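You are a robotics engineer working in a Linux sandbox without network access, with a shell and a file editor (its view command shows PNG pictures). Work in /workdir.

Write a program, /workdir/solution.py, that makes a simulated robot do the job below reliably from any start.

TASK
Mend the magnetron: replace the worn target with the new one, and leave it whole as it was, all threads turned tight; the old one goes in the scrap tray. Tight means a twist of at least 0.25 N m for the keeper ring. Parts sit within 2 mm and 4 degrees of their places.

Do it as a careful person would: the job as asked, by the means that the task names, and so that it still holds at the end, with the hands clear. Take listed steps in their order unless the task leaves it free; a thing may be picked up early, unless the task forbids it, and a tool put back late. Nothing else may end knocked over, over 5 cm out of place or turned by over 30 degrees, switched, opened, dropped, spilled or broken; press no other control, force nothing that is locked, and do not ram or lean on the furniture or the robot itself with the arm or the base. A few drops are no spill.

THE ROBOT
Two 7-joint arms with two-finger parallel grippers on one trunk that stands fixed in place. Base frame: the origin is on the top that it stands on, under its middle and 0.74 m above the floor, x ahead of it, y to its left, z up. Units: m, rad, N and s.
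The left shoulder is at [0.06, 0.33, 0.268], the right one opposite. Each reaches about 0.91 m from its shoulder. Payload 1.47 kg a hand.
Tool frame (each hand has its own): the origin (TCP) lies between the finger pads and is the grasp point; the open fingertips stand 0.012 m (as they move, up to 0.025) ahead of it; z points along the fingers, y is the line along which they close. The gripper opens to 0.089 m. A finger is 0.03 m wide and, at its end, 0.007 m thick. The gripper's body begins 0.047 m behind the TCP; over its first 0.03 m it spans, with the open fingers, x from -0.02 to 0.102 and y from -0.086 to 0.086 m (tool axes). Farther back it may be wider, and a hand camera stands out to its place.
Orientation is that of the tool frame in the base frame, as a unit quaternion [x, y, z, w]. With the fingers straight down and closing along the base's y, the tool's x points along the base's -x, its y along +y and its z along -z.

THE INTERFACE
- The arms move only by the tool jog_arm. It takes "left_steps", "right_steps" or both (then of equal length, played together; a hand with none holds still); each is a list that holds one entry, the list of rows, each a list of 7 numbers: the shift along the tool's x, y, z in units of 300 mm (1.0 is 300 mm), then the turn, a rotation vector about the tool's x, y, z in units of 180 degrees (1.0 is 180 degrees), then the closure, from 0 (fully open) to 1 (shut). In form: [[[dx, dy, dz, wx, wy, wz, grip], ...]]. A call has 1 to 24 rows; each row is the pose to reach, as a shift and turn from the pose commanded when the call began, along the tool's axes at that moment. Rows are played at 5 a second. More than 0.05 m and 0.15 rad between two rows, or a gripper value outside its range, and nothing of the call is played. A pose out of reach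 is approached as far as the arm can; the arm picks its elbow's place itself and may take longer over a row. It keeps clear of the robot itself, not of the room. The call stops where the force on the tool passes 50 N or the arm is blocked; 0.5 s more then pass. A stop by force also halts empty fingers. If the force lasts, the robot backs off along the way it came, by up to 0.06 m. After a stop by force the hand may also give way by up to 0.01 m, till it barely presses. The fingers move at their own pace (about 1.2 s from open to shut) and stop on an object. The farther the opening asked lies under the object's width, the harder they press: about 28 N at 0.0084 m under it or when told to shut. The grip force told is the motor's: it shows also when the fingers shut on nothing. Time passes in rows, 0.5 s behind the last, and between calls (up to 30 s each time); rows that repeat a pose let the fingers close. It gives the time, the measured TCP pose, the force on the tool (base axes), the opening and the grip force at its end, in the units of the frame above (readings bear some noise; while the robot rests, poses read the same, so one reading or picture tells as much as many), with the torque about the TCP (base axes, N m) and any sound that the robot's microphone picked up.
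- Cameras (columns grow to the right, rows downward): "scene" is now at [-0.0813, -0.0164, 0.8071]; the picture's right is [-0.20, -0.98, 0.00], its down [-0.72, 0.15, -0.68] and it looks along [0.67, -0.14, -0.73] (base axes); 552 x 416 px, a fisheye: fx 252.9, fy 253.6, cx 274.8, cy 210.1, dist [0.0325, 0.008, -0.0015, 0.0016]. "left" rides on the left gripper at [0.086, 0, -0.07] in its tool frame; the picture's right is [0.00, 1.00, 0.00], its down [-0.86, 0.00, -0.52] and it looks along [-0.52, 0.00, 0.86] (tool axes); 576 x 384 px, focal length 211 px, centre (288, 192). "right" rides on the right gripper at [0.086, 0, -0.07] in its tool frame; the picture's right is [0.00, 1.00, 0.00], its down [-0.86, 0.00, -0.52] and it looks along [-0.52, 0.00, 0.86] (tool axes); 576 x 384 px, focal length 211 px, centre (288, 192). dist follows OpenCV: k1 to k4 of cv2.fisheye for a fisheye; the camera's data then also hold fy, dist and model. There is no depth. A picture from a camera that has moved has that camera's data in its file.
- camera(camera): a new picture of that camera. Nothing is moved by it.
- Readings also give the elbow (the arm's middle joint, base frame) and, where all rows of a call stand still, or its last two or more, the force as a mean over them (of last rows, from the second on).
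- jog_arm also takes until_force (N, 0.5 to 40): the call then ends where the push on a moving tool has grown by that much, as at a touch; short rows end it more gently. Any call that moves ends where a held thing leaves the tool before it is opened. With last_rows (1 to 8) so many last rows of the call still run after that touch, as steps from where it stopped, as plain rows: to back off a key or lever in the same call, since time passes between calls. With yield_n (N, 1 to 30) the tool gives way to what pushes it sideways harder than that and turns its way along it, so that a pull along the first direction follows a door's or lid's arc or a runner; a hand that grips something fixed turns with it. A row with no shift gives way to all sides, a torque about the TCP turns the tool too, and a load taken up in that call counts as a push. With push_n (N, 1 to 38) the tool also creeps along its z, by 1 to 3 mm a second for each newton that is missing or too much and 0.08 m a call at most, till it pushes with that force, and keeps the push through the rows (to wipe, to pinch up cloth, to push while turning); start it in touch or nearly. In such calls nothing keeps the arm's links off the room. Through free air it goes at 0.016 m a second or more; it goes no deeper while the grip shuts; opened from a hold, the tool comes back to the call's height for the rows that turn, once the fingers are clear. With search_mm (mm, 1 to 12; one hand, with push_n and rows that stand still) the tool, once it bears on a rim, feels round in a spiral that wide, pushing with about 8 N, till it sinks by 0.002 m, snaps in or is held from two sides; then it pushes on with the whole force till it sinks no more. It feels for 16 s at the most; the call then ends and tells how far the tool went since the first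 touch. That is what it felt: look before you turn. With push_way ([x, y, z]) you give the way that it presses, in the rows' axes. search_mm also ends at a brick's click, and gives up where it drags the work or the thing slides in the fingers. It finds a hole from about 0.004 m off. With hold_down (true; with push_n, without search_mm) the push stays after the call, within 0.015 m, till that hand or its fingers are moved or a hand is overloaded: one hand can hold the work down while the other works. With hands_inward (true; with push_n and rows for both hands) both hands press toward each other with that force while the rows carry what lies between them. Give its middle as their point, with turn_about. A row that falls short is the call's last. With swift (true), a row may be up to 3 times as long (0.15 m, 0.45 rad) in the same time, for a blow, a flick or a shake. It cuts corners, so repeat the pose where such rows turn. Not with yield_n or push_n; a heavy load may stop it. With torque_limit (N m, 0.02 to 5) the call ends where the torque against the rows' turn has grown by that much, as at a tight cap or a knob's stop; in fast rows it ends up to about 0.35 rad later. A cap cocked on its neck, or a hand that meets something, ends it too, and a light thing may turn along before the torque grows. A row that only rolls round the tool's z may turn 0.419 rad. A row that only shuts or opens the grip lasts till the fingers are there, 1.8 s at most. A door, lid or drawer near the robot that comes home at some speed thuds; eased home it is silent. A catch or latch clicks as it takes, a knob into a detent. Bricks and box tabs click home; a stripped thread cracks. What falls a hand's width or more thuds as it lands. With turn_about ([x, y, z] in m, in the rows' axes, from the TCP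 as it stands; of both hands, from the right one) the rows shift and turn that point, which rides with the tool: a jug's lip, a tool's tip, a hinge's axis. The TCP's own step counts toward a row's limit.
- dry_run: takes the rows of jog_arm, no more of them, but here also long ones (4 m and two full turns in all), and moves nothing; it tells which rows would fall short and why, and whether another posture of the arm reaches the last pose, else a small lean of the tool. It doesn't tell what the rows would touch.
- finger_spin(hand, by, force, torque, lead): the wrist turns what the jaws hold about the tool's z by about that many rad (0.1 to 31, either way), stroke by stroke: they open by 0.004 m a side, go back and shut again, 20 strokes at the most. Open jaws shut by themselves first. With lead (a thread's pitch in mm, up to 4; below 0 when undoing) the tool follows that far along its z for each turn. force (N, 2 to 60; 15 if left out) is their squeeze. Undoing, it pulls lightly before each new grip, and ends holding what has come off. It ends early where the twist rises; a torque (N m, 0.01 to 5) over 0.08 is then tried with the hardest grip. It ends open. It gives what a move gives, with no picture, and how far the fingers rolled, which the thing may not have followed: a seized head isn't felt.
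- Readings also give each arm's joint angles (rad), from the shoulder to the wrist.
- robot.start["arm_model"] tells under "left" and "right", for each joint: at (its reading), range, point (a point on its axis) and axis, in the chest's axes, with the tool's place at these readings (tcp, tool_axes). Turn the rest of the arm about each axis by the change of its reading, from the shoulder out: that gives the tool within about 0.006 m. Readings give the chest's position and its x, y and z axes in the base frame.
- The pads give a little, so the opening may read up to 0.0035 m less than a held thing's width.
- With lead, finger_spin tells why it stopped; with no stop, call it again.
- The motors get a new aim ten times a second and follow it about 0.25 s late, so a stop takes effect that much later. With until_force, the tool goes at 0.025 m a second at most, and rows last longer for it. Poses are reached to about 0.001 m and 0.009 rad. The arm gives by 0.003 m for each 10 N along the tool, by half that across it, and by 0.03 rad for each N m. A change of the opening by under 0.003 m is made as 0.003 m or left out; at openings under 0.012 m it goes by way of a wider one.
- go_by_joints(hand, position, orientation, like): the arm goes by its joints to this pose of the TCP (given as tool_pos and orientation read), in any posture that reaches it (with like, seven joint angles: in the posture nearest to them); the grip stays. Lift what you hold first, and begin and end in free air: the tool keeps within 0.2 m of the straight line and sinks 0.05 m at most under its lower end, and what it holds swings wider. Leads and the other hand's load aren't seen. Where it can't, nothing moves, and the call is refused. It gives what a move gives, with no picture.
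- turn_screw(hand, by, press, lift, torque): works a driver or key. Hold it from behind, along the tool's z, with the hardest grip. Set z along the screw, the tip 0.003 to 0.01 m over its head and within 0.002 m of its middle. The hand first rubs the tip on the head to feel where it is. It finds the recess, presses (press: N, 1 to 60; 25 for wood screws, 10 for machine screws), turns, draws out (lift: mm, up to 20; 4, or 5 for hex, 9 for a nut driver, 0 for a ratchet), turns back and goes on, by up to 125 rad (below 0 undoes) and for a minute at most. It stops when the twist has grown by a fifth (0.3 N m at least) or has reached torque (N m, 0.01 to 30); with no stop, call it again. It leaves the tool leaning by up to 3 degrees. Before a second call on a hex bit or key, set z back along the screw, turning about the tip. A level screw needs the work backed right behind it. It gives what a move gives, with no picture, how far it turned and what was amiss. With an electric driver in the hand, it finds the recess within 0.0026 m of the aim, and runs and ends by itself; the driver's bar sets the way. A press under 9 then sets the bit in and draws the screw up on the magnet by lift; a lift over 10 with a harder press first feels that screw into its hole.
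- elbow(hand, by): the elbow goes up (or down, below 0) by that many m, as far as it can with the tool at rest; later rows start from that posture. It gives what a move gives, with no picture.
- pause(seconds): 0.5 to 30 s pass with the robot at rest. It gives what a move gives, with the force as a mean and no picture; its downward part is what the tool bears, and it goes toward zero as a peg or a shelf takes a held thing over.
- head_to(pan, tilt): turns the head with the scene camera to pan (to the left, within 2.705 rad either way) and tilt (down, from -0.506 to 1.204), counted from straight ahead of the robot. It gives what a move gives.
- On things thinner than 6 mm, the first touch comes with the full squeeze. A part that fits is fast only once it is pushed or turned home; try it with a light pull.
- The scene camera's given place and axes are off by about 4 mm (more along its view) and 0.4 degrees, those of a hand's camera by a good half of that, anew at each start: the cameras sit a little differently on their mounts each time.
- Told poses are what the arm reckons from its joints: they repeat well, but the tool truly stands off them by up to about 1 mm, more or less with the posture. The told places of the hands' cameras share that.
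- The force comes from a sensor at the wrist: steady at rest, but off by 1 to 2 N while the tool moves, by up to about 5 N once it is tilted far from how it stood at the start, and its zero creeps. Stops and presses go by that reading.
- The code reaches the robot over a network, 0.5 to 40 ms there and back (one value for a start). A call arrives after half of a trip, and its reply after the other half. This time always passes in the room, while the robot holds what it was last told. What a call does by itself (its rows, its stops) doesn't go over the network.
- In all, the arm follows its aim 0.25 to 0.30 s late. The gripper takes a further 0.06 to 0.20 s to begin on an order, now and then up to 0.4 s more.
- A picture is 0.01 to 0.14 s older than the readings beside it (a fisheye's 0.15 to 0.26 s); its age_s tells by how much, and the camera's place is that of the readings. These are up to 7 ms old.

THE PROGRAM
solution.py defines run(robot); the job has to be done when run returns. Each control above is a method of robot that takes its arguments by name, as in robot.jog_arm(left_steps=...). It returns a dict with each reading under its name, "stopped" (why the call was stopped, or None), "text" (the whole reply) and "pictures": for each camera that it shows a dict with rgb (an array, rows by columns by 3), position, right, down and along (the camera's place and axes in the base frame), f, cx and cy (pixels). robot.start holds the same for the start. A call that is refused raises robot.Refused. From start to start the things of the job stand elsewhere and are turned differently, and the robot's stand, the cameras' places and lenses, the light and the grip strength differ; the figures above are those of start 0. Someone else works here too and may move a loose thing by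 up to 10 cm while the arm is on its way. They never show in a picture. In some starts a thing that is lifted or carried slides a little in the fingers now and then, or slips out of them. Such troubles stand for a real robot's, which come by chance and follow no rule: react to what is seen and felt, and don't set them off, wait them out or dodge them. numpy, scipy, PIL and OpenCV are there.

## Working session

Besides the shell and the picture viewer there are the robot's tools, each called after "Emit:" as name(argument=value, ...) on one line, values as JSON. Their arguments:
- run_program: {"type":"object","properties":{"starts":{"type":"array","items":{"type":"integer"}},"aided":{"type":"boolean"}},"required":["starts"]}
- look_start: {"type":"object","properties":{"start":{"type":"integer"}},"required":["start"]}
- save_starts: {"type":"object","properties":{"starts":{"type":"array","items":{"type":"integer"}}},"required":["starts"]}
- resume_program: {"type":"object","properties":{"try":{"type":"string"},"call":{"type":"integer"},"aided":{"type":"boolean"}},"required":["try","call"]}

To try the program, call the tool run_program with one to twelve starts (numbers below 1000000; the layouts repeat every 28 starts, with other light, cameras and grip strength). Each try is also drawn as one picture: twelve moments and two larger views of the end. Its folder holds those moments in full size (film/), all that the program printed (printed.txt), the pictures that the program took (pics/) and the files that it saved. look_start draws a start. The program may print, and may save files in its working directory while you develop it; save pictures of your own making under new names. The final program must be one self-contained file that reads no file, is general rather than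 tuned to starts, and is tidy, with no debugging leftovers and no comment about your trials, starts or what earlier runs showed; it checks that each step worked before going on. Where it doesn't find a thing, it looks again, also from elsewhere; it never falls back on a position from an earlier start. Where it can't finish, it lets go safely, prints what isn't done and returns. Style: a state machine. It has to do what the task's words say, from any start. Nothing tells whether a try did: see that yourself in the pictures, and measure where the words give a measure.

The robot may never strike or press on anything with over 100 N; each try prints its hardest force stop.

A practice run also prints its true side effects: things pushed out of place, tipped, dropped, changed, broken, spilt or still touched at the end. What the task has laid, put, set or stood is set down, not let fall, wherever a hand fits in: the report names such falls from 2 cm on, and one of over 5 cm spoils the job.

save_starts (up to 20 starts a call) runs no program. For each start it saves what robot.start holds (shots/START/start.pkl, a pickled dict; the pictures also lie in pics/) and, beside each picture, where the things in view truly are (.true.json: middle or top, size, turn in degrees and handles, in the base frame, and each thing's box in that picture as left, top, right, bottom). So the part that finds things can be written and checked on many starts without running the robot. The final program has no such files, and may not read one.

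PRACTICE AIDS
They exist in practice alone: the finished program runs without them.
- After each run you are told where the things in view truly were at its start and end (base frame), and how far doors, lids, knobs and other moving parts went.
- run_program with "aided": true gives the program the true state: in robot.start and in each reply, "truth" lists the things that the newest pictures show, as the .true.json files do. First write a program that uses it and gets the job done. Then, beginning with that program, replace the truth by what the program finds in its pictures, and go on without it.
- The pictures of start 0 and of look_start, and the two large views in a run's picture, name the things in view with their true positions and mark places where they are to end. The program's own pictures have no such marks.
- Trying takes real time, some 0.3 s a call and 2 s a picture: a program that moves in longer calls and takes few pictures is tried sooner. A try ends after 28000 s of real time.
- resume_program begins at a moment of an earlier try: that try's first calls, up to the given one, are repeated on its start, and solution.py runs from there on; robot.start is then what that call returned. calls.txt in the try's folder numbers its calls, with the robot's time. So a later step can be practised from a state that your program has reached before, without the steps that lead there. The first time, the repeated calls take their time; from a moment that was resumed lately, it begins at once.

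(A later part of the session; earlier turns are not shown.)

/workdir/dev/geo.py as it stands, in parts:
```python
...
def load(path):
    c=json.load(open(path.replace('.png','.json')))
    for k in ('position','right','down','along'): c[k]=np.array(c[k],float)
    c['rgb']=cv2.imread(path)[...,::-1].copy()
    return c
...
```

```bash
cd /workdir; cut -c1-300 runs/008_start0/printed.txt | head -40; sed -n 55,75p runs/008_start0/calls.txt
```

```text
spin           t=210.4 p=[ 0.5086 -0.1907  0.0952] rv=[ 0.006 -0.01  -0.53 ] w=0.0472 ff=26.7 F=[ 0.   0.4 -1.3] M=[-0.06 -0.01  0.01] q=[-1.84 -0.36  2.12  2.21  0.44  0.78 -2.63] stop=it has come off its thread and is still held
      > fingers rolled: -6.283 | strokes: 5 | stopped: it has come off its thread and is still held
     T {'name': 'keeper ring', 'centre': [0.51, -0.191, 0.08], 'size': [0.048, 0.048, 0.02], 'yaw': 145.0, 'tilt': 1, 'foot_top_z': [0.069, 0.09]}
     T {'name': 'worn target', 'centre': [0.51, -0.19, 0.071], 'size': [0.033, 0.033, 0.013], 'yaw': 1.0, 'tilt': 0, 'foot_top_z': [0.064, 0.077]}
lift           t=213.0 p=[ 0.5082 -0.1897  0.1255] rv=[ 0.006 -0.01  -0.53 ] w=0.0472 ff=27.6 F=[-0.1  0.4 -1.3] M=[-0.06 -0.02  0.  ] q=[-1.76 -0.28  2.03  2.19  0.35  0.84 -2.56] stop=None
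     T {'name': 'keeper ring', 'centre': [0.509, -0.19, 0.11], 'size': [0.048, 0.048, 0.02], 'yaw': 145.0, 'tilt': 1, 'foot_top_z': [0.099, 0.12]}
     T {'name': 'worn target', 'centre': [0.51, -0.19, 0.071], 'size': [0.033, 0.033, 0.013], 'yaw': 1.0, 'tilt': 0, 'foot_top_z': [0.064, 0.077]}
over           t=216.8 p=[ 0.3873 -0.2153  0.1294] rv=[-0.002 -0.002  1.294] w=0.0472 ff=27.4 F=[ 0.1  0.  -1.3] M=[-0.01  0.02  0.  ] q=[-0.99  2.05  2.08  2.47 -1.5   2.26 -3.06] stop=None
      > right hand out of reach, approached as far as the arm can: row 16 (row 16: joint 2, 7 at its end (1 is at the shoulder); short by 0.009 m and 0.157 rad) | right joints allow a turn about the tool's z of: [6.109, 0.0]
low            t=217.6 p=[ 0.3864 -0.2152  0.1281] rv=[0.    0.    1.294] w=0.0472 ff=26.9 F=[ 0.   0.2 -1.1] M=[-0.03  0.    0.01] q=[-1.    2.05  2.08  2.48 -1.5   2.26 -3.06] stop=None
      > right hand out of reach, approached as far as the arm can: row 1 (row 1: joint 2, 7 at its end (1 is at the shoulder); short by 0.027 m and 0.087 rad) | right joints allow a turn about the tool's z of: [6.109, 0.0]
touch          t=279.3 p=[ 0.3472 -0.2091  0.0359] rv=[-0.013  0.105  1.316] w=0.0472 ff=27.2 F=[ 0.2  0.4 -1.4] M=[-0.05  0.01  0.01] q=[-1.19  1.92  1.69  2.6  -1.6   2.   -3.06] stop=stopped in row 2 (right hand): the force on the tool changed by as much as was asked; the commanded pose now lies 
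      > right joints allow a turn about the tool's z of: [6.109, 0.0] | stopped in row 2 (right hand): the force on the tool changed by as much as was asked; the commanded pose now lies on the row's line, as far along as the tool got
open           t=280.5 p=[ 0.3473 -0.2091  0.0359] rv=[-0.013  0.103  1.316] w=0.0647 ff=0.0 F=[ 0.   0.5 -0.5] M=[-0.07 -0.01  0.01] q=[-1.19  1.92  1.69  2.6  -1.6   2.   -3.06] stop=None
     T {'name': 'keeper ring', 'centre': [0.346, -0.209, 0.018], 'size': [0.048, 0.048, 0.02], 'yaw': -112.0, 'tilt': 0, 'foot_top_z': [0.008, 0.028]}
view           t=283.3 p=[ 0.3901 -0.2147  0.139 ] rv=[-0.015  0.091  1.35 ] w=0.0647 ff=0.0 F=[-0.1  0.2 -0.1] M=[-0.04 -0.02  0.01] q=[-0.86  2.05  2.15  2.38 -1.46  2.38 -3.06] stop=None
     T {'name': 'keeper ring', 'centre': [0.346, -0.209, 0.018], 'size': [0.048, 0.048, 0.02], 'yaw': -112.0, 'tilt': 0, 'foot_top_z': [0.008, 0.028]}
     T {'name': 'worn target', 'centre': [0.51, -0.19, 0.071], 'size': [0.033, 0.033, 0.013], 'yaw': 1.0, 'tilt': 0, 'foot_top_z': [0.064, 0.077]}
view           t=284.1 p=[ 0.3916 -0.2126  0.1388] rv=[-0.015  0.091  1.35 ] w=0.0647 ff=0.1 F=[ 0.1  0.2 -0.2] M=[-0.04  0.01  0.01] q=[-0.85  2.05  2.15  2.37 -1.47  2.38 -3.06] stop=None
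     T {'name': 'worn target', 'centre': [0.51, -0.19, 0.071], 'size': [0.033, 0.033, 0.013], 'yaw': 1.0, 'tilt': 0, 'foot_top_z': [0.064, 0.077]}
view           t=285.4 p=[ 0.3923 -0.212   0.1388] rv=[-0.015  0.091  1.35 ] w=0.0497 ff=0.0 F=[ 0.2  0.4 -0.1] M=[-0.07  0.03  0.01] q=[-0.85  2.05  2.15  2.37 -1.47  2.37 -3.06] stop=None
     T {'name': 'worn target', 'centre': [0.51, -0.19, 0.071], 'size': [0.033, 0.033, 0.013], 'yaw': 1.0, 'tilt': 0, 'foot_top_z': [0.064, 0.077]}
gripped        t=287.0 p=[ 0.3923 -0.2119  0.1387] rv=[-0.015  0.091  1.35 ] w=0.0000 ff=22.8 F=[ 0.2  0.3 -0.2] M=[-0.05  0.04  0.01] q=[-0.85  2.05  2.15  2.37 -1.47  2.37 -3.06] stop=None
      > right joints allow a turn about the tool's z of: [6.283, 0.0]
     T {'name': 'worn target', 'centre': [0.51, -0.19, 0.071], 'size': [0.033, 0.033, 0.013], 'yaw': 1.0, 'tilt': 0, 'foot_top_z': [0.064, 0.077]}
lift           t=289.6 p=[ 0.3926 -0.2118  0.1586] rv=[-0.015  0.091  1.35 ] w=0.0000 ff=22.7 F=[ 0.1  0.3 -0.3] M=[-0.05  0.    0.  ] q=[-0.9   1.89  2.13  2.34 -1.36  2.26 -3.06] stop=None
     T {'name': 'worn target', 'centre': [0.51, -0.19, 0.071], 'size': [0.033, 0.033, 0.013], 'yaw': 1.0, 'tilt': 0, 'foot_top_z': [0.064, 0.077]}
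low            t=291.1 p=[ 0.4161 -0.2012  0.1557] rv=[-0.009  0.101  1.343] w=0.0000 ff=22.5 F=[ 0.1  0.3 -0.1] M=[-0.04 -0.01  0.01] q=[-0.71  2.05  2.24  2.25 -1.51  2.45 -3.06] stop=None
     T {'name': 'worn target', 'centre': [0.51, -0.19, 0.071], 'size': [0.033, 0.033, 0.013], 'yaw': 1.0, 'tilt': 0, 'foot_top_z': [0.064, 0.077]}
touch          t=340.0 p=[ 0.4913 -0.166   0.0896] rv=[0.004 0.191 1.148] w=0.0000 ff=22.9 F=[-2.2  2.1  0.4] M=[0.   0.03 0.01] q=[-0.68  1.87  1.96  1.95 -1.61  2.18 -3.06] stop=stopped in row 4 (right hand): the force on the tool changed by as much as was asked; the commanded pose now lies on the
      > right joints allow a turn about the tool's z of: [6.109, 0.0] | stopped in row 4 (right hand): the force on the tool changed by as much as was asked; the commanded pose now lies on the row's line, as far along as the tool got
open           t=341.6 p=[ 0.4912 -0.1655  0.0897] rv=[-0.002  0.188  1.15 ] w=0.0464 ff=0.1 F=[-3.3  2.6  2.3] M=[-0.03 -0.02 -0.01] q=[-0.68  1.85  1.95  1.95 -1.59  2.16 -3.05] stop=None
     T {'name': 'worn target', 'centre': [0.512, -0.191, 0.075], 'size': [0.033, 0.033, 0.013], 'yaw': -2.0, 'tilt': 20, 'foot_top_z': [0.062, 0.089]}
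     T {'name': 'worn target', 'centre': [0.512, -0.191, 0.075], 'size': [0.033, 0.033, 0.013], 'yaw': -3.0, 'tilt': 20, 'foot_top_z': [0.062, 0.089]}
view           t=343.6 p=[ 0.4934 -0.1671  0.0897] rv=[-0.002  0.186  1.143] w=0.0892 ff=0.7 F=[0.  0.5 1.7] M=[-0.09 -0.03  0.01] q=[-0.69  1.85  1.95  1.95 -1.59  2.16 -3.05] stop=None
     T {'name': 'worn target', 'centre': [0.51, -0.19, 0.071], 'size': [0.033, 0.033, 0.013], 'yaw': -26.0, 'tilt': 0, 'foot_top_z': [0.064, 0.077]}
view           t=344.4 p=[ 0.4934 -0.1672  0.089 ] rv=[0.    0.186 1.143] w=0.0888 ff=0.1 F=[ 0.2  0.4 -0.4] M=[-0.07  0.03  0.01] q=[-0.69  1.85  1.95  1.95 -1.59  2.16 -3.06] stop=None
     T {'name': 'worn target', 'centre': [0.51, -0.19, 0.071], 'size': [0.033, 0.033, 0.013], 'yaw': -26.0, 'tilt': 0, 'foot_top_z': [0.064, 0.077]}
view           t=345.2 p=[ 0.4934 -0.1671  0.0891] rv=[0.    0.186 1.143] w=0.0888 ff=0.0 F=[ 0.1  0.4 -0.2] M=[-0.07  0.02  0.01] q=[-0.69  1.85  1.95  1.95 -1.6   2.16 -3.06] stop=None
     T {'name': 'worn target', 'centre': [0.51, -0.19, 0.071], 'size': [0.033, 0.033, 0.013], 'yaw': -26.0, 'tilt': 0, 'foot_top_z': [0.064, 0.077]}
55 210.4 s finger_spin
56 210.4 s camera
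57 213.0 s jog_arm
58 213.0 s camera
59 216.8 s jog_arm
60 217.6 s jog_arm
61 219.3 s jog_arm
62 221.1 s jog_arm
63 222.8 s jog_arm
64 224.6 s jog_arm
65 226.3 s jog_arm
66 228.1 s jog_arm
67 229.7 s jog_arm
68 231.2 s jog_arm
69 232.8 s jog_arm
70 234.3 s jog_arm
71 235.9 s jog_arm
72 237.4 s jog_arm
73 239.0 s jog_arm
74 240.3 s jog_arm
75 241.7 s jog_arm
```

View /workdir/runs/008_start0/film.png

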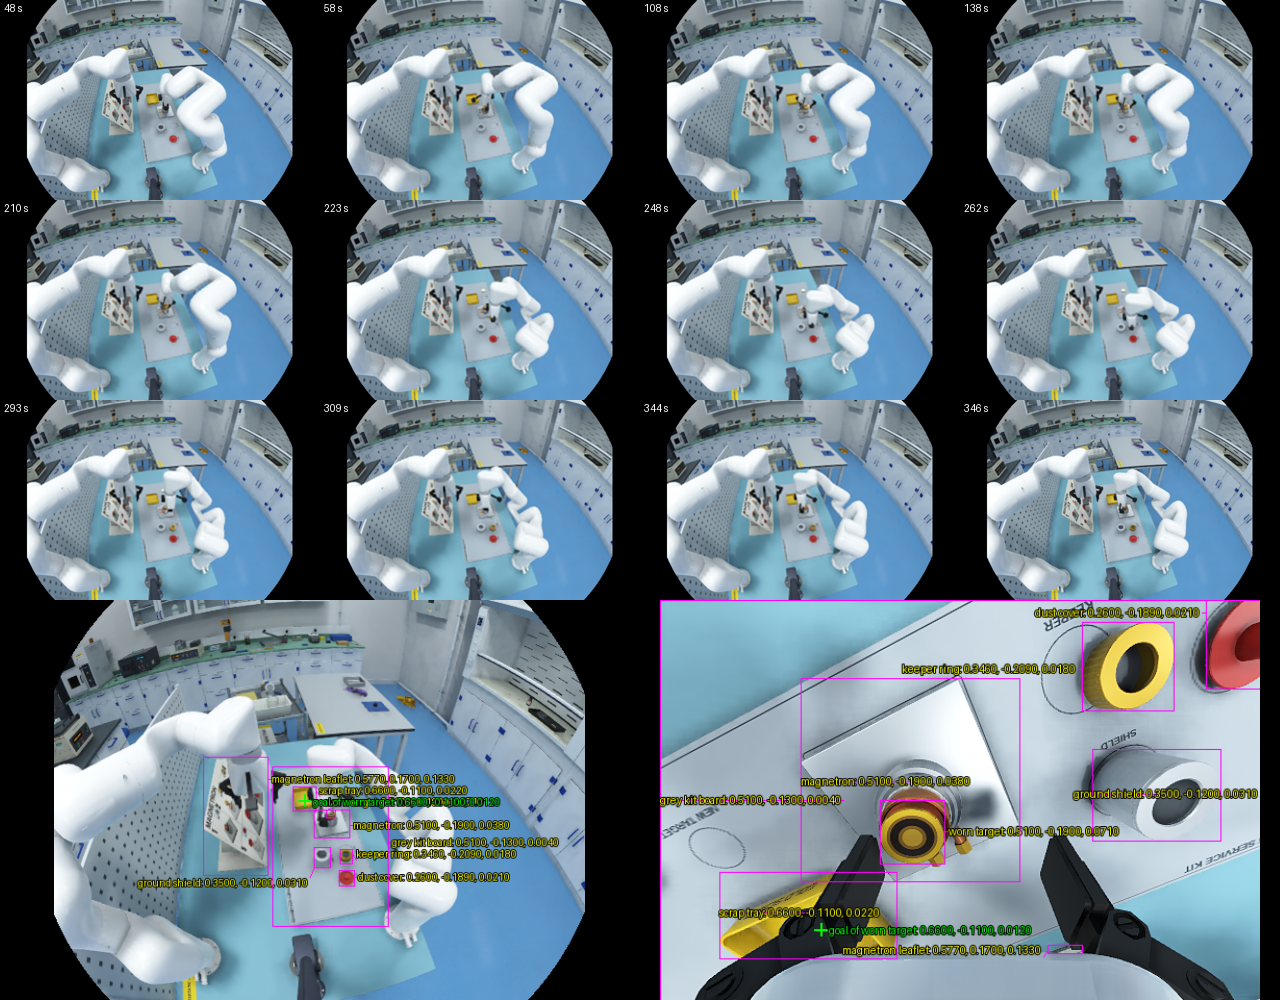

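```bash
cd /workdir; python3 - <<'E'
import pickle,numpy as np
for i in range(28):
    s=pickle.load(open(f'shots/{i}/start.pkl','rb'))
    print(i,'R',s['right_joint angles'],s['right_orientation'],'L',s['left_joint angles'],s['left_elbow'], s['pictures']['right']['f'])
E
cat > dev/lib1.py <<'E'
import numpy as np, cv2, pickle
from scipy.spatial.transform import Rotation as Rot

DOWN = np.array([[-1.,0,0],[0,1,0],[0,0,-1]])
Z=np.array([0,0,1.])
def Rz(a): return Rot.from_rotvec([0,0,a]).as_matrix()
def down(yaw=0.): return Rz(yaw) @ DOWN
def wrap(a): return (a+np.pi)%(2*np.pi)-np.pi
def yaw_of(R):
    A=R@DOWN.T
    return np.arctan2(A[1,0]-A[0,1],A[0,0]+A[1,1])

class Arm:
    def __init__(s, robot, hand):
        s.r, s.h = robot, hand
        s.grip = 1 - min(robot.start[hand+'_width'],0.089)/0.089
        s.take(robot.start)
    def take(s, rep):
        s.last = rep
        s.p = np.array(rep[s.h+'_tool_pos'],float)
        s.R = Rot.from_quat(rep[s.h+'_orientation']).as_matrix()
        s.w = rep[s.h+'_width']; s.F=np.array(rep[s.h+'_wrist_force']); s.M=np.array(rep[s.h+'_moment'])
        s.q = np.array(rep[s.h+'_joint angles'])
        guess=2.8-s.q[6]
        s.yaw=guess+wrap(yaw_of(s.R)-guess)
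        return rep
    def say(s, tag):
        rep=s.last
        tl=np.round(-s.R[:2,2],3)
        st=rep['stopped']
        print(f"{tag:9s} t={rep['time']:.1f} p={np.round(s.p,4)} yaw={s.yaw:.3f} tilt={tl} w={s.w:.4f} ff={rep[s.h+'_finger_force']} F={s.F} M={s.M} q={np.round(s.q,2)}", (st or '')[:110])
        keep=[l for l in rep['text'].split('\n') if not l.startswith(('left','right_','right joints','chest','head','time','hardest','stops so','stopped'))]
        if keep: print('      >',' | '.join(keep)[:400])
    def jog(s, rows, **kw):
        return s.take(s.r.jog_arm(**{s.h+'_steps':[[list(map(float,r)) for r in rows]]}, **kw))
    def move(s, p=None, yaw=None, grip=None, step=0.04, turn=0.13, hold=0, **kw):
        p = s.p if p is None else np.array(p,float); yaw = s.yaw if yaw is None else yaw
        if grip is not None: s.grip = grip
        for _ in range(6):
            n = max(1,int(np.ceil(max(np.linalg.norm(p-s.p)/step, abs(yaw-s.yaw)/turn))))
            m = min(n,24-hold, max(1,int(3.0/max(abs(yaw-s.yaw)/n,1e-6))))
            rows=[]
            for k in range(1,m+1):
                d=s.R.T@(p-s.p)*k/n; w=Rot.from_matrix(s.R.T@down(s.yaw+(yaw-s.yaw)*k/n)).as_rotvec()
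                rows.append([*(d/0.3),*(w/np.pi),s.grip])
            rows+= [rows[-1]]*hold
            rep=s.jog(rows,**kw)
            if m==n or rep['stopped'] or 'out of reach' in rep['text']: return rep
        return rep
    def setgrip(s,g,n=1):
        s.grip=g
        return s.jog([[0,0,0,0,0,0,g]]*n)
    def rest(s,t=0.5): return s.take(s.r.pause(seconds=t))

def tip(w):
    y=0.035465-(0.0889-w)/2
    return 0.012+np.sqrt(0.055**2-y*y)-0.042039
def G(w): return float(np.clip(1-w/0.089,0,1))
def truth(rep,names=None):
    for t in rep.get('truth',[]):
        if names is None or any(n==t['name'] or (n in t['name'] and n!='magnetron') for n in names):
            print('     T',t['name'],t.get('centre',t.get('top')),'yaw',t['yaw'],'tilt',t.get('tilt'),t.get('foot_top_z'))
def shot(a,names=None):
    rep=a.r.camera(camera=a.h); truth(rep,names); return rep
E
cat > dev/e6.py <<'E'
def run(robot):
    a=Arm(robot,'right'); a.grip=1
    a.rest(); a.say('rest')
    for k in range(16):
        a.jog([[0,0,0,0,0,0.02/np.pi,1]]*3); a.say('cw')
        if k%4==3: shot(a,['keeper','magnetron'])
        if abs(a.M[2])>0.6: break
    shot(a,['keeper','magnetron'])
    for k in range(16):
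        a.jog([[0,0,0,0,0,-0.02/np.pi,1]]*3); a.say('ccw')
        if k%4==3: shot(a,['keeper','magnetron'])
E
cat dev/lib1.py dev/e6.py > solution.py
```

```text
0 R [-1.072, -0.571, 0.642, 2.073, 0.332, 1.546, 2.625] [0.0, 1.0, 0.0, 0.0] L [0.623, -0.182, 0.066, 1.936, 0.014, 1.384, -2.457] [0.0571, 0.328, 0.5661] 210.8
1 R [-1.052, -0.546, 0.648, 2.171, 0.323, 1.428, 2.616] [0.0, 1.0, 0.0, 0.0] L [0.649, 0.194, 0.07, 1.456, -0.014, 1.494, -2.423] [0.1431, 0.262, 0.546] 210.8
2 R [-0.97, -0.707, 0.572, 2.243, 0.36, 1.525, 2.609] [0.0, 1.0, 0.0, -0.001] L [0.548, 0.178, 0.171, 1.457, -0.03, 1.508, -2.423] [0.143, 0.2689, 0.5472] 210.8
3 R [-1.065, -0.524, 0.62, 2.169, 0.298, 1.421, 2.583] [0.001, 1.0, 0.001, -0.001] L [0.122, 0.202, 0.421, 1.436, -0.082, 1.522, -2.601] [0.1619, 0.2959, 0.545] 210.8
4 R [1.08, -0.857, -0.757, 2.313, -0.548, 1.532, -2.595] [-0.001, 1.0, 0.0, 0.001] L [0.148, 0.162, 0.445, 1.484, -0.07, 1.511, -2.55] [0.1502, 0.2939, 0.5499] 210.8
5 R [1.295, -0.874, -0.67, 2.133, -0.504, 1.737, -2.41] [0.0, 1.0, 0.001, 0.001] L [0.564, -0.152, 0.136, 2.016, 0.023, 1.276, -2.449] [0.0621, 0.3202, 0.5659] 210.8
6 R [1.246, -0.995, -0.668, 2.262, -0.553, 1.73, -2.402] [-0.001, 1.0, 0.001, 0.001] L [0.522, 0.18, 0.202, 1.705, -0.037, 1.258, -2.41] [0.144, 0.2689, 0.5469] 210.8
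7 R [1.237, -0.829, -0.7, 2.239, -0.496, 1.593, -2.433] [0.001, 1.0, 0.0, 0.0] L [0.567, -0.117, 0.157, 1.857, 0.019, 1.401, -2.423] [0.0702, 0.3139, 0.565] 210.8
8 R [-1.293, -0.264, 0.19, 2.168, 0.052, 1.234, 2.016] [0.001, 1.0, 0.001, 0.0] L [0.552, 0.192, 0.178, 1.419, -0.033, 1.532, -2.416] [0.1461, 0.2659, 0.546] 210.8
9 R [-0.805, -0.571, 0.464, 2.307, 0.248, 1.361, 2.684] [0.0, 1.0, -0.001, -0.001] L [0.777, -0.267, 0.072, 1.922, 0.016, 1.487, -2.299] [0.0379, 0.346, 0.5641] 210.8
10 R [-1.189, -0.41, 0.833, 2.208, 0.318, 1.234, 2.634] [0.0, 1.0, -0.001, 0.0] L [0.487, 0.14, 0.213, 1.651, -0.03, 1.356, -2.438] [0.136, 0.277, 0.5508] 210.8
11 R [-1.213, -0.438, 0.78, 2.126, 0.311, 1.346, 2.59] [0.001, 1.0, -0.001, 0.0] L [0.532, 0.155, 0.176, 1.644, -0.028, 1.344, -2.429] [0.1381, 0.2729, 0.55] 210.8
12 R [-1.098, -0.506, 0.675, 2.297, 0.323, 1.269, 2.557] [0.0, 1.0, 0.0, 0.0] L [0.463, 0.112, 0.215, 1.59, -0.024, 1.44, -2.463] [0.1298, 0.283, 0.5542] 210.8
13 R [-1.396, -0.387, 1.131, 2.058, 0.368, 1.278, 2.737] [0.002, 1.0, 0.002, -0.001] L [0.429, 0.089, 0.229, 1.581, -0.023, 1.471, -2.484] [0.1249, 0.287, 0.5549] 210.8
14 R [-0.96, -0.649, 0.688, 2.346, 0.407, 1.346, 2.663] [-0.001, 1.0, 0.001, 0.001] L [0.447, 0.134, 0.246, 1.754, -0.035, 1.255, -2.442] [0.1349, 0.2801, 0.5518] 210.8
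15 R [-1.201, -0.433, 0.792, 2.178, 0.316, 1.292, 2.595] [0.0, 1.0, -0.001, 0.0] L [0.408, 0.08, 0.237, 1.831, -0.024, 1.23, -2.492] [0.123, 0.289, 0.556] 210.8
16 R [-1.62, -0.305, 0.487, 2.082, 0.147, 1.333, 1.955] [0.0, 1.0, 0.0, 0.0] L [0.461, 0.098, 0.202, 1.571, -0.021, 1.473, -2.477] [0.1268, 0.2851, 0.5551] 210.8
17 R [-0.955, -0.66, 0.637, 2.272, 0.379, 1.435, 2.665] [0.001, 1.0, 0.001, 0.001] L [0.459, 0.084, 0.19, 1.557, -0.016, 1.499, -2.492] [0.1241, 0.287, 0.556] 210.8
18 R [1.115, -0.967, -0.595, 2.243, -0.489, 1.751, -2.489] [0.001, 1.0, 0.0, 0.0] L [0.555, -0.127, 0.164, 1.941, 0.021, 1.326, -2.429] [0.0679, 0.315, 0.5651] 210.8
19 R [-1.166, -0.335, 0.759, 2.009, 0.234, 1.384, 2.663] [0.0, 1.0, 0.0, 0.0] L [0.452, 0.093, 0.19, 1.911, -0.019, 1.138, -2.492] [0.126, 0.287, 0.555] 210.8
20 R [1.035, -0.742, -0.403, 2.208, -0.269, 1.632, -2.426] [0.0, 1.0, 0.0, 0.001] L [0.131, 0.22, 0.443, 1.45, -0.094, 1.492, -2.569] [0.166, 0.2931, 0.544] 210.8
21 R [-0.962, -0.667, 0.541, 2.147, 0.325, 1.587, 2.628] [0.001, 1.0, 0.0, 0.001] L [0.567, -0.126, 0.15, 2.0, 0.019, 1.267, -2.431] [0.068, 0.3149, 0.565] 210.8
22 R [-1.194, -0.426, 0.778, 2.093, 0.3, 1.37, 2.618] [0.0, 1.0, 0.0, 0.0] L [0.625, -0.182, 0.063, 1.915, 0.012, 1.407, -2.459] [0.0569, 0.3281, 0.566] 210.8
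23 R [-1.061, -0.414, 0.602, 2.028, 0.229, 1.463, 2.618] [0.0, 1.0, -0.001, 0.0] L [0.415, 0.098, 0.253, 1.682, -0.024, 1.368, -2.47] [0.1271, 0.2861, 0.555] 210.8
24 R [-1.03, -0.627, 0.819, 2.241, 0.454, 1.381, 2.735] [0.001, 1.0, 0.001, 0.0] L [0.634, -0.195, 0.045, 1.948, 0.01, 1.388, -2.466] [0.054, 0.331, 0.5659] 210.8
25 R [1.26, -0.887, -0.674, 2.19, -0.51, 1.698, -2.419] [0.0, 1.0, 0.0, 0.0] L [0.461, 0.103, 0.213, 1.674, -0.023, 1.367, -2.466] [0.128, 0.2841, 0.554] 210.8
26 R [1.223, -0.901, -0.698, 2.29, -0.532, 1.613, -2.421] [0.002, 1.0, -0.001, 0.002] L [0.476, 0.019, 0.119, 1.63, -0.002, 1.494, -2.546] [0.109, 0.298, 0.56] 210.8
27 R [-1.176, -0.283, 0.757, 2.157, 0.208, 1.199, 2.627] [0.0, 1.0, 0.0, 0.0] L [0.464, 0.089, 0.195, 1.642, -0.017, 1.412, -2.48] [0.125, 0.2861, 0.5549] 210.8
```

Emit:
resume_program(try="runs/006_start0", call=44, aided=true)

```text
start 0: the program ran to its end; ended at 87 s after 42 calls; force stops 0; side effects: sh keeper is still touched; picture: runs/009_start0/film.png
truly, at the start (base frame, m): new target middle [0.754, -0.232, 0.015], turned 1.0 degrees; ground shield middle [0.51, -0.19, 0.065], turned 0.0 degrees; dust cover middle [0.51, -0.19, 0.095], turned 0.0 degrees; scrap top [0.66, -0.11, 0.012], turned 0.0 degrees; magnetron leaflet middle [0.577, 0.17, 0.133], turned -2.0 degrees; grey kit board middle [0.51, -0.13, 0.004], turned 0.0 degrees; magnetron middle [0.51, -0.19, 0.038], turned 0.0 degrees; scrap tray middle [0.66, -0.11, 0.022], turned 0.0 degrees
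truly, at the end (base frame, m): ground shield middle [0.35, -0.119, 0.031], turned 90.0 degrees; dust cover middle [0.26, -0.189, 0.021], turned 0.0 degrees; keeper ring middle [0.51, -0.19, 0.07], turned 11.0 degrees; worn target middle [0.51, -0.19, 0.071], turned 0.0 degrees; scrap top [0.66, -0.11, 0.012], turned 0.0 degrees; magnetron middle [0.51, -0.19, 0.038], turned 0.0 degrees; grey kit board middle [0.51, -0.13, 0.004], turned 0.0 degrees; scrap tray middle [0.66, -0.11, 0.022], turned 0.0 degrees; magnetron leaflet middle [0.577, 0.17, 0.133], turned -2.0 degrees
0.0468 ff=26.1 F=[-2.1  0.5 -0.3] M=[-0.11 -0.5  -0.17] q=[-1.71 -0.54  1.96  2.18  0.68  0.87  1.61] 
ccw       t=74.3 p=[ 0.5101 -0.1903  0.0852] yaw=1.365 tilt=[-0.    -0.003] w=0.0468 ff=25.3 F=[-0.1 -0.2  0.9] M=[ 0.01  0.53 -0.07] q=[-1.72 -0.54  1.96  2.18  0.68  0.86  1.59] 
ccw       t=75.5 p=[ 0.5101 -0.1902  0.0852] yaw=1.382 tilt=[ 0.001 -0.002] w=0.0468 ff=25.3 F=[-2.5  0.2  1.3] M=[-0.12 -0.27 -0.12] q=[-1.72 -0.54  1.96  2.18  0.68  0.86  1.58] 
ccw       t=76.7 p=[ 0.5101 -0.1902  0.0852] yaw=1.409 tilt=[-0.002 -0.001] w=0.0468 ff=25.6 F=[ 3.9 -0.3 -0.1] M=[ 0.07 -0.07  0.04] q=[-1.72 -0.53  1.96  2.18  0.67  0.86  1.56] 
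     T keeper ring [0.51, -0.19, 0.07] yaw 1.0 tilt 0 [0.06, 0.08]
     T magnetron [0.51, -0.19, 0.038] yaw 0.0 tilt 0 [0.008, 0.068]
ccw       t=77.8 p=[ 0.5101 -0.1902  0.0853] yaw=1.426 tilt=[-0.    -0.003] w=0.0468 ff=25.7 F=[-0.7 -0.1  1.1] M=[ 0.    0.44 -0.06] q=[-1.72 -0.53  1.97  2.18  0.67  0.86  1.54] 
ccw       t=79.0 p=[ 0.5101 -0.1902  0.0852] yaw=1.443 tilt=[-0.    -0.003] w=0.0468 ff=25.6 F=[ 1.3 -0.1 -0.5] M=[-0.04 -0.45  0.03] q=[-1.72 -0.53  1.97  2.18  0.66  0.86  1.52] 
ccw       t=80.9 p=[ 0.5101 -0.1902  0.0853] yaw=1.472 tilt=[-0.    -0.003] w=0.0468 ff=25.5 F=[ 0.1  0.1 -0.2] M=[-0.03  0.47 -0.03] q=[-1.73 -0.52  1.97  2.18  0.66  0.85  1.5 ] 
ccw       t=82.1 p=[ 0.5101 -0.1902  0.0855] yaw=1.487 tilt=[-0.    -0.003] w=0.0468 ff=25.4 F=[ 2.   0.2 -1.6] M=[-0.02 -0.38  0.03] q=[-1.73 -0.52  1.98  2.18  0.66  0.85  1.49] 
     T keeper ring [0.51, -0.19, 0.07] yaw 6.0 tilt 0 [0.06, 0.08]
     T magnetron [0.51, -0.19, 0.038] yaw 0.0 tilt 0 [0.008, 0.068]
ccw       t=83.3 p=[ 0.5101 -0.1903  0.0856] yaw=1.506 tilt=[ 0.001 -0.001] w=0.0468 ff=25.9 F=[-2.5  0.2 -0.2] M=[-0.03 -0.49 -0.05] q=[-1.73 -0.52  1.98  2.18  0.65  0.85  1.47] 
ccw       t=84.4 p=[ 0.5101 -0.1903  0.0858] yaw=1.528 tilt=[ 0.001 -0.001] w=0.0468 ff=25.4 F=[-1.1  0.4 -0.3] M=[-0.06 -0.46 -0.06] q=[-1.73 -0.52  1.98  2.18  0.65  0.85  1.45] 
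ccw       t=85.6 p=[ 0.5098 -0.1902  0.0857] yaw=1.547 tilt=[-0.    -0.003] w=0.0468 ff=25.9 F=[ 2.   0.1 -2.5] M=[-0.02 -0.27  0.03] q=[-1.73 -0.52  1.98  2.18  0.65  0.85  1.44] 
ccw       t=86.7 p=[ 0.5098 -0.1902  0.0858] yaw=1.568 tilt=[-0.    -0.003] w=0.0468 ff=25.5 F=[-1.2  0.4 -0.3] M=[-0.02  0.41 -0.05] q=[-1.74 -0.51  1.98  2.18  0.64  0.85  1.41] 
     T keeper ring [0.51, -0.19, 0.07] yaw 11.0 tilt 0 [0.06, 0.08]
     T magnetron [0.51, -0.19, 0.038] yaw 0.0 tilt 0 [0.008, 0.068]
```

```bash
cd /workdir; cut -c1-175 $(ls -d runs/* | tail -1)/printed.txt | sed 's/ q=.*//'
```

```text
rest      t=48.6 p=[ 0.5101 -0.1902  0.0857] yaw=1.571 tilt=[0.001 0.001] w=0.0476 ff=27.3 F=[-1.7  0.2  2.1] M=[-0.01  0.29 -0.04]
cw        t=49.8 p=[ 0.5101 -0.1902  0.0856] yaw=1.555 tilt=[0.001 0.001] w=0.0476 ff=27.6 F=[ 1.5 -0.1 -0.3] M=[-0.03 -0.28  0.11]
cw        t=50.9 p=[ 0.5101 -0.1902  0.0856] yaw=1.528 tilt=[0.001 0.001] w=0.0476 ff=27.3 F=[-1.7  0.3  0.8] M=[-0.04 -0.26  0.12]
cw        t=52.1 p=[ 0.5101 -0.1902  0.0855] yaw=1.514 tilt=[0.    0.003] w=0.0476 ff=28.0 F=[ 0.4 -0.1  0.8] M=[0.02 0.38 0.1 ]
cw        t=53.2 p=[ 0.5101 -0.1901  0.0854] yaw=1.490 tilt=[0.    0.003] w=0.0476 ff=27.6 F=[ 2.7 -0.3 -0.1] M=[0.   0.24 0.17]
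     T keeper ring [0.51, -0.19, 0.07] yaw -4.0 tilt 0 [0.06, 0.08]
     T magnetron [0.51, -0.19, 0.038] yaw 0.0 tilt 0 [0.008, 0.068]
cw        t=54.4 p=[ 0.5101 -0.19    0.0854] yaw=1.479 tilt=[0.    0.003] w=0.0476 ff=27.5 F=[-1.1  0.   1.8] M=[0.05 0.31 0.13]
cw        t=55.6 p=[ 0.5101 -0.19    0.0853] yaw=1.455 tilt=[0.    0.003] w=0.0476 ff=27.7 F=[ 2.3 -0.4 -0.3] M=[-0.01  0.12  0.24]
cw        t=56.7 p=[ 0.5102 -0.1899  0.0853] yaw=1.436 tilt=[0.    0.003] w=0.0476 ff=27.2 F=[-1.2 -0.1  1.2] M=[0.04 0.11 0.26]
cw        t=57.9 p=[ 0.5102 -0.1899  0.0853] yaw=1.415 tilt=[0.    0.003] w=0.0476 ff=27.1 F=[-0.1 -0.4  0.7] M=[0.06 0.28 0.21]
     T keeper ring [0.51, -0.19, 0.07] yaw -6.0 tilt 0 [0.06, 0.08]
     T magnetron [0.51, -0.19, 0.038] yaw 0.0 tilt 0 [0.008, 0.068]
cw        t=59.1 p=[ 0.5102 -0.1898  0.0852] yaw=1.399 tilt=[0.    0.003] w=0.0476 ff=27.2 F=[ 1.4  0.  -0.3] M=[-0.03 -0.13  0.27]
cw        t=60.2 p=[ 0.5102 -0.1899  0.0852] yaw=1.375 tilt=[0.002 0.001] w=0.0472 ff=27.0 F=[ 0.9  0.  -0.2] M=[-0.04 -0.22  0.18]
cw        t=61.4 p=[ 0.5102 -0.1899  0.0852] yaw=1.351 tilt=[0.002 0.001] w=0.0472 ff=27.2 F=[ 1.4 -0.1 -0.1] M=[-0.02 -0.28  0.1 ]
cw        t=62.7 p=[ 0.5102 -0.1898  0.0852] yaw=1.331 tilt=[0.002 0.001] w=0.0472 ff=26.5 F=[ 2.  -0.1 -0.2] M=[-0.01  0.    0.17]
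     T keeper ring [0.51, -0.19, 0.07] yaw -7.0 tilt 0 [0.06, 0.08]
     T magnetron [0.51, -0.19, 0.038] yaw 0.0 tilt 0 [0.008, 0.068]
cw        t=63.9 p=[ 0.5103 -0.1896  0.0852] yaw=1.311 tilt=[-0. -0.] w=0.0472 ff=26.3 F=[ 1.4  0.3 -0.1] M=[ 0.   -0.02  0.14]
cw        t=65.0 p=[ 0.5102 -0.1899  0.0853] yaw=1.294 tilt=[-0. -0.] w=0.0468 ff=25.8 F=[-0.4  2.4  1.6] M=[0.06 0.24 0.04]
cw        t=66.2 p=[ 0.5101 -0.1903  0.0853] yaw=1.270 tilt=[-0. -0.] w=0.0468 ff=25.3 F=[-1.2  0.   0. ] M=[-0.08 -0.49  0.06]
cw        t=67.3 p=[ 0.5101 -0.1902  0.0852] yaw=1.260 tilt=[-0. -0.] w=0.0468 ff=25.8 F=[-0.6  0.3 -0.1] M=[-0.13 -0.46  0.12]
     T keeper ring [0.51, -0.19, 0.07] yaw -7.0 tilt 0 [0.06, 0.08]
     T magnetron [0.51, -0.19, 0.038] yaw 0.0 tilt 0 [0.008, 0.068]
     T keeper ring [0.51, -0.19, 0.07] yaw -7.0 tilt 0 [0.06, 0.08]
     T magnetron [0.51, -0.19, 0.038] yaw 0.0 tilt 0 [0.008, 0.068]
ccw       t=68.5 p=[ 0.5101 -0.1902  0.0851] yaw=1.260 tilt=[-0. -0.] w=0.0468 ff=25.2 F=[-1.3  0.8  1.8] M=[-0.01  0.35 -0.16]
ccw       t=69.7 p=[ 0.5101 -0.1902  0.0852] yaw=1.281 tilt=[-0. -0.] w=0.0468 ff=25.7 F=[ 2.   0.3 -0.1] M=[ 0.09  0.53 -0.12]
ccw       t=70.8 p=[ 0.5101 -0.1902  0.0852] yaw=1.304 tilt=[ 0.001 -0.002] w=0.0468 ff=25.6 F=[ 0.2  0.  -0.3] M=[-0.06 -0.48 -0.15]
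ccw       t=72.0 p=[ 0.5101 -0.1902  0.0852] yaw=1.324 tilt=[-0.002 -0.001] w=0.0468 ff=25.5 F=[ 0.6 -0.2  0.1] M=[ 0.08  0.52 -0.12]
     T keeper ring [0.51, -0.19, 0.07] yaw -4.0 tilt 0 [0.06, 0.08]
     T magnetron [0.51, -0.19, 0.038] yaw 0.0 tilt 0 [0.008, 0.068]
ccw       t=73.2 p=[ 0.5101 -0.1903  0.0852] yaw=1.344 tilt=[ 0.001 -0.002] w=0.0468 ff=26.1 F=[-2.1  0.5 -0.3] M=[-0.11 -0.5  -0.17]
ccw       t=74.3 p=[ 0.5101 -0.1903  0.0852] yaw=1.365 tilt=[-0.    -0.003] w=0.0468 ff=25.3 F=[-0.1 -0.2  0.9] M=[ 0.01  0.53 -0.07]
ccw       t=75.5 p=[ 0.5101 -0.1902  0.0852] yaw=1.382 tilt=[ 0.001 -0.002] w=0.0468 ff=25.3 F=[-2.5  0.2  1.3] M=[-0.12 -0.27 -0.12]
ccw       t=76.7 p=[ 0.5101 -0.1902  0.0852] yaw=1.409 tilt=[-0.002 -0.001] w=0.0468 ff=25.6 F=[ 3.9 -0.3 -0.1] M=[ 0.07 -0.07  0.04]
     T keeper ring [0.51, -0.19, 0.07] yaw 1.0 tilt 0 [0.06, 0.08]
     T magnetron [0.51, -0.19, 0.038] yaw 0.0 tilt 0 [0.008, 0.068]
ccw       t=77.8 p=[ 0.5101 -0.1902  0.0853] yaw=1.426 tilt=[-0.    -0.003] w=0.0468 ff=25.7 F=[-0.7 -0.1  1.1] M=[ 0.    0.44 -0.06]
ccw       t=79.0 p=[ 0.5101 -0.1902  0.0852] yaw=1.443 tilt=[-0.    -0.003] w=0.0468 ff=25.6 F=[ 1.3 -0.1 -0.5] M=[-0.04 -0.45  0.03]
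ccw       t=80.9 p=[ 0.5101 -0.1902  0.0853] yaw=1.472 tilt=[-0.    -0.003] w=0.0468 ff=25.5 F=[ 0.1  0.1 -0.2] M=[-0.03  0.47 -0.03]
ccw       t=82.1 p=[ 0.5101 -0.1902  0.0855] yaw=1.487 tilt=[-0.    -0.003] w=0.0468 ff=25.4 F=[ 2.   0.2 -1.6] M=[-0.02 -0.38  0.03]
     T keeper ring [0.51, -0.19, 0.07] yaw 6.0 tilt 0 [0.06, 0.08]
     T magnetron [0.51, -0.19, 0.038] yaw 0.0 tilt 0 [0.008, 0.068]
ccw       t=83.3 p=[ 0.5101 -0.1903  0.0856] yaw=1.506 tilt=[ 0.001 -0.001] w=0.0468 ff=25.9 F=[-2.5  0.2 -0.2] M=[-0.03 -0.49 -0.05]
ccw       t=84.4 p=[ 0.5101 -0.1903  0.0858] yaw=1.528 tilt=[ 0.001 -0.001] w=0.0468 ff=25.4 F=[-1.1  0.4 -0.3] M=[-0.06 -0.46 -0.06]
ccw       t=85.6 p=[ 0.5098 -0.1902  0.0857] yaw=1.547 tilt=[-0.    -0.003] w=0.0468 ff=25.9 F=[ 2.   0.1 -2.5] M=[-0.02 -0.27  0.03]
ccw       t=86.7 p=[ 0.5098 -0.1902  0.0858] yaw=1.568 tilt=[-0.    -0.003] w=0.0468 ff=25.5 F=[-1.2  0.4 -0.3] M=[-0.02  0.41 -0.05]
     T keeper ring [0.51, -0.19, 0.07] yaw 11.0 tilt 0 [0.06, 0.08]
     T magnetron [0.51, -0.19, 0.038] yaw 0.0 tilt 0 [0.008, 0.068]
```

```bash
cd /workdir; cat > dev/e7.py <<'E'
def run(robot):
    a=Arm(robot,'right'); a.grip=1
    for tq in (0.3,0.45,0.7):
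        rep=a.take(robot.finger_spin(hand='right',by=1.0,force=30,lead=1.5,torque=tq)); a.say('spin'); print(rep['stopped']); shot(a,['keeper','magnetron'])
E
cat dev/lib1.py dev/e7.py > solution.py
```

```text
(no output)
```

Emit:
resume_program(try="runs/006_start0", call=44, aided=true)

```text
start 0: the program ran to its end; ended at 83 s after 6 calls; force stops 0; side effects: none; picture: runs/010_start0/film.png
truly, at the start (base frame, m): new target middle [0.754, -0.232, 0.015], turned 1.0 degrees; ground shield middle [0.51, -0.19, 0.065], turned 0.0 degrees; dust cover middle [0.51, -0.19, 0.095], turned 0.0 degrees; scrap top [0.66, -0.11, 0.012], turned 0.0 degrees; magnetron leaflet middle [0.577, 0.17, 0.133], turned -2.0 degrees; grey kit board middle [0.51, -0.13, 0.004], turned 0.0 degrees; magnetron middle [0.51, -0.19, 0.038], turned 0.0 degrees; scrap tray middle [0.66, -0.11, 0.022], turned 0.0 degrees
truly, at the end (base frame, m): new target middle [0.754, -0.232, 0.015], turned 1.0 degrees; ground shield middle [0.35, -0.119, 0.031], turned 90.0 degrees; dust cover middle [0.26, -0.189, 0.021], turned 0.0 degrees; keeper ring middle [0.51, -0.19, 0.07], turned -13.0 degrees; worn target middle [0.51, -0.19, 0.07], turned 0.0 degrees; scrap top [0.66, -0.11, 0.012], turned 0.0 degrees; magnetron middle [0.51, -0.19, 0.038], turned 0.0 degrees; grey kit board middle [0.51, -0.13, 0.004], turned 0.0 degrees; scrap tray middle [0.66, -0.11, 0.022], turned 0.0 degrees; magnetron leaflet middle [0.577, 0.17, 0.133], turned -2.0 degrees
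spin      t=61.1 p=[ 0.5102 -0.19    0.0858] yaw=1.274 tilt=[0.001 0.006] w=0.0712 ff=0.0 F=[ 0.  -0.1 -0.2] M=[-0.01 -0.01  0.  ] q=[-1.69 -0.58  1.93  2.17  0.71  0.88  1.67] the twist at the wrist rose to the torque asked for
      > fingers rolled: 0.209 | strokes: 2
the twist at the wrist rose to the torque asked for
     T keeper ring [0.51, -0.19, 0.07] yaw -6.0 tilt 0 [0.06, 0.08]
     T magnetron [0.51, -0.19, 0.038] yaw 0.0 tilt 0 [0.008, 0.068]
spin      t=74.8 p=[ 0.5103 -0.1898  0.0853] yaw=1.168 tilt=[0.003 0.002] w=0.0705 ff=0.0 F=[ 0.2  0.1 -0.1] M=[-0.01  0.02  0.  ] q=[-1.68 -0.61  1.91  2.17  0.75  0.91  1.75] the twist at the wrist rose to the torque asked for
      > fingers rolled: 0.017 | strokes: 2
the twist at the wrist rose to the torque asked for
     T keeper ring [0.51, -0.19, 0.07] yaw -11.0 tilt 0 [0.06, 0.08]
     T magnetron [0.51, -0.19, 0.038] yaw 0.0 tilt 0 [0.008, 0.068]
spin      t=82.7 p=[ 0.5113 -0.19    0.0852] yaw=0.172 tilt=[0.002 0.002] w=0.0699 ff=0.0 F=[ 0.3  0.3 -0.1] M=[-0.05  0.02 -0.01] q=[-1.58 -0.9   1.72  2.13  1.03  1.13  2.57] 
      > fingers rolled: 0.995 | strokes: 1
None
     T keeper ring [0.51, -0.19, 0.07] yaw -13.0 tilt 0 [0.06, 0.08]
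     T magnetron [0.51, -0.19, 0.038] yaw 0.0 tilt 0 [0.008, 0.068]
```

```bash
cd /workdir; cat > dev/e8.py <<'E'
def run(robot):
    a=Arm(robot,'right'); a.grip=1
    M=np.array([0.51,-0.19,0]); Y=np.pi/2
    a.say('start')
    a.move(M+0.14*Z,Y); a.say('unwound')
    K=M+[-0.14,-0.03,0]
    a.move(K+0.13*Z,Y); a.say('over')
    a.move(K+0.045*Z,Y); a.say('low')
    a.move(K+0.025*Z,Y,step=0.001,until_force=3); a.say('touch')
    a.setgrip(G(0.065)); a.say('open')
    a.move(a.p+0.05*Z); shot(a,['keeper'])
    a.move(K+0.14*Z); 
    a.move(M+0.13*Z,Y); a.say('view'); shot(a,['keeper','worn'])
    a.move(M+0.10*Z+[0,-0.07,0],Y); a.say('view'); shot(a,['worn'])
    a.move(M+0.11*Z+[0,0.04,0],Y); a.say('view'); shot(a,['worn'])
    a.move(M+0.11*Z,Y,grip=G(0.05))
    a.move(M+0.094*Z,Y); a.say('view'); shot(a,['worn'])
    a.setgrip(1.0); a.say('gripped'); shot(a,['worn'])
    a.move(a.p+0.02*Z,step=0.002,until_force=8); a.say('lift'); shot(a,['worn'])
    T=np.array([0.66,-0.11,0])
    a.move(T+0.12*Z); a.move(T+0.055*Z); a.say('low'); shot(a,['worn'])
    a.move(T+0.03*Z,step=0.001,until_force=3); a.say('touch')
    a.setgrip(G(0.045)); a.say('open'); shot(a,['worn'])
    a.move(T+0.13*Z);shot(a,['worn'])
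    a.move(M+0.13*Z,Y,grip=0); a.say('view'); shot(a,['worn'])
    a.move(M+0.09*Z+[0,0.05,0],Y); a.say('view'); shot(a,['worn'])
    a.move(M+0.085*Z+[0,0.0,0],Y); a.say('view'); shot(a,['worn'])
    a.move(M+0.09*Z+[0,-0.07,0],Y); a.say('view'); shot(a,['worn'])
    a.move(M+0.04*Z+[0,-0.09,0],Y); a.say('view'); shot(a,['worn'])
    a.move(M+0.12*Z+[0,-0.09,0],Y); a.say('view')
E
cat dev/lib1.py dev/e8.py > solution.py
```

```text
(no output)
```

Emit:
resume_program(try="runs/008_start0", call=58, aided=true)

```text
start 0: the program ran to its end; ended at 258 s after 41 calls; force stops 0; side effects: none; picture: runs/011_start0/film.png
truly, at the start (base frame, m): new target middle [0.754, -0.232, 0.015], turned 1.0 degrees; ground shield middle [0.51, -0.19, 0.065], turned 0.0 degrees; dust cover middle [0.51, -0.19, 0.095], turned 0.0 degrees; scrap top [0.66, -0.11, 0.012], turned 0.0 degrees; magnetron leaflet middle [0.577, 0.17, 0.133], turned -2.0 degrees; grey kit board middle [0.51, -0.13, 0.004], turned 0.0 degrees; magnetron middle [0.51, -0.19, 0.038], turned 0.0 degrees; scrap tray middle [0.66, -0.11, 0.022], turned 0.0 degrees
truly, at the end (base frame, m): new target middle [0.754, -0.232, 0.015], turned 1.0 degrees; ground shield middle [0.35, -0.12, 0.031], turned 90.0 degrees; dust cover middle [0.26, -0.189, 0.021], turned 0.0 degrees; keeper ring middle [0.371, -0.219, 0.018], turned -95.0 degrees; worn target middle [0.66, -0.11, 0.019], turned 1.0 degrees; scrap top [0.66, -0.11, 0.012], turned 0.0 degrees; magnetron middle [0.51, -0.19, 0.038], turned 1.0 degrees; grey kit board middle [0.51, -0.13, 0.004], turned 0.0 degrees; scrap tray middle [0.66, -0.11, 0.022], turned 0.0 degrees; magnetron leaflet middle [0.577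, 0.17, 0.133], turned -2.0 degrees
w=1.572 tilt=[-0.003 -0.   ] w=0.0328 ff=28.0 F=[ 0.   0.3 -1.3] M=[-0.07 -0.02  0.  ] q=[-1.54 -1.01  1.58  2.11  1.09  1.28  1.14] 
     T worn target [0.51, -0.189, 0.091] yaw 1.0 tilt 0 [0.084, 0.097]
low       t=242.2 p=[ 0.6602 -0.111   0.0557] yaw=1.572 tilt=[-0.006 -0.003] w=0.0328 ff=27.7 F=[ 0.1  0.5 -1.3] M=[-0.07  0.01  0.01] q=[-2.14 -1.06  2.13  1.39  0.92  1.18  1.46] 
     T worn target [0.66, -0.11, 0.033] yaw 1.0 tilt 0 [0.026, 0.039]
touch     t=246.1 p=[ 0.6602 -0.1101  0.0418] yaw=1.574 tilt=[0.007 0.004] w=0.0328 ff=27.8 F=[-0.4  0.4  0.5] M=[-0.03  0.01  0.01] q=[-2.18 -1.06  2.2   1.38  0.88  1.16  1.48] stopped in row 17 (right hand): the force on the tool changed by as much as was asked; the commanded pose now 
open      t=247.3 p=[ 0.6602 -0.1101  0.0417] yaw=1.574 tilt=[0.007 0.004] w=0.0452 ff=0.0 F=[ 0.   0.3 -0.1] M=[-0.05 -0.01  0.  ] q=[-2.18 -1.06  2.2   1.38  0.88  1.16  1.48] 
     T worn target [0.66, -0.11, 0.019] yaw 1.0 tilt 0 [0.012, 0.025]
     T worn target [0.66, -0.11, 0.019] yaw 1.0 tilt 0 [0.012, 0.025]
view      t=250.8 p=[ 0.5104 -0.1897  0.131 ] yaw=1.574 tilt=[-0.     0.006] w=0.0888 ff=0.0 F=[ 0.3  0.1 -0.3] M=[-0.03  0.04  0.  ] q=[-1.56 -0.57  1.75  2.14  0.67  1.    1.39] 
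     T worn target [0.66, -0.11, 0.019] yaw 1.0 tilt 0 [0.012, 0.025]
view      t=251.9 p=[ 0.5101 -0.1393  0.0891] yaw=1.572 tilt=[-0.001 -0.004] w=0.0888 ff=0.0 F=[ 0.2  0.1 -0.2] M=[-0.02  0.01  0.  ] q=[-1.62 -0.66  1.92  2.1   0.78  0.95  1.43] 
     T worn target [0.66, -0.11, 0.019] yaw 1.0 tilt 0 [0.012, 0.025]
view      t=252.9 p=[ 0.5102 -0.19    0.0855] yaw=1.564 tilt=[-0.001 -0.004] w=0.0888 ff=0.0 F=[ 0.1  0.1 -0.2] M=[-0.03  0.    0.01] q=[-1.66 -0.63  1.88  2.17  0.79  0.92  1.32] 
     T worn target [0.66, -0.11, 0.019] yaw 1.0 tilt 0 [0.012, 0.025]
view      t=254.7 p=[ 0.5097 -0.2597  0.0901] yaw=1.574 tilt=[-0.     0.006] w=0.0888 ff=0.1 F=[-0.1  0.2 -0.2] M=[-0.03 -0.03  0.  ] q=[-1.73 -0.58  1.83  2.23  0.74  0.9   1.2 ] 
     T worn target [0.66, -0.11, 0.019] yaw 1.0 tilt 0 [0.012, 0.025]
view      t=256.5 p=[ 0.5098 -0.2804  0.0397] yaw=1.574 tilt=[ 0.001 -0.004] w=0.0888 ff=0.0 F=[ 0.3  0.3 -0.2] M=[-0.05  0.04  0.  ] q=[-1.9  -0.65  2.    2.25  0.87  0.81  1.07] 
     T worn target [0.66, -0.11, 0.019] yaw 1.0 tilt 0 [0.012, 0.025]
view      t=257.7 p=[ 0.5098 -0.2802  0.1203] yaw=1.565 tilt=[0.001 0.004] w=0.0888 ff=0.0 F=[ 0.2  0.4 -0.1] M=[-0.05  0.02  0.01] q=[-1.68 -0.55  1.71  2.22  0.68  0.96  1.19]
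```

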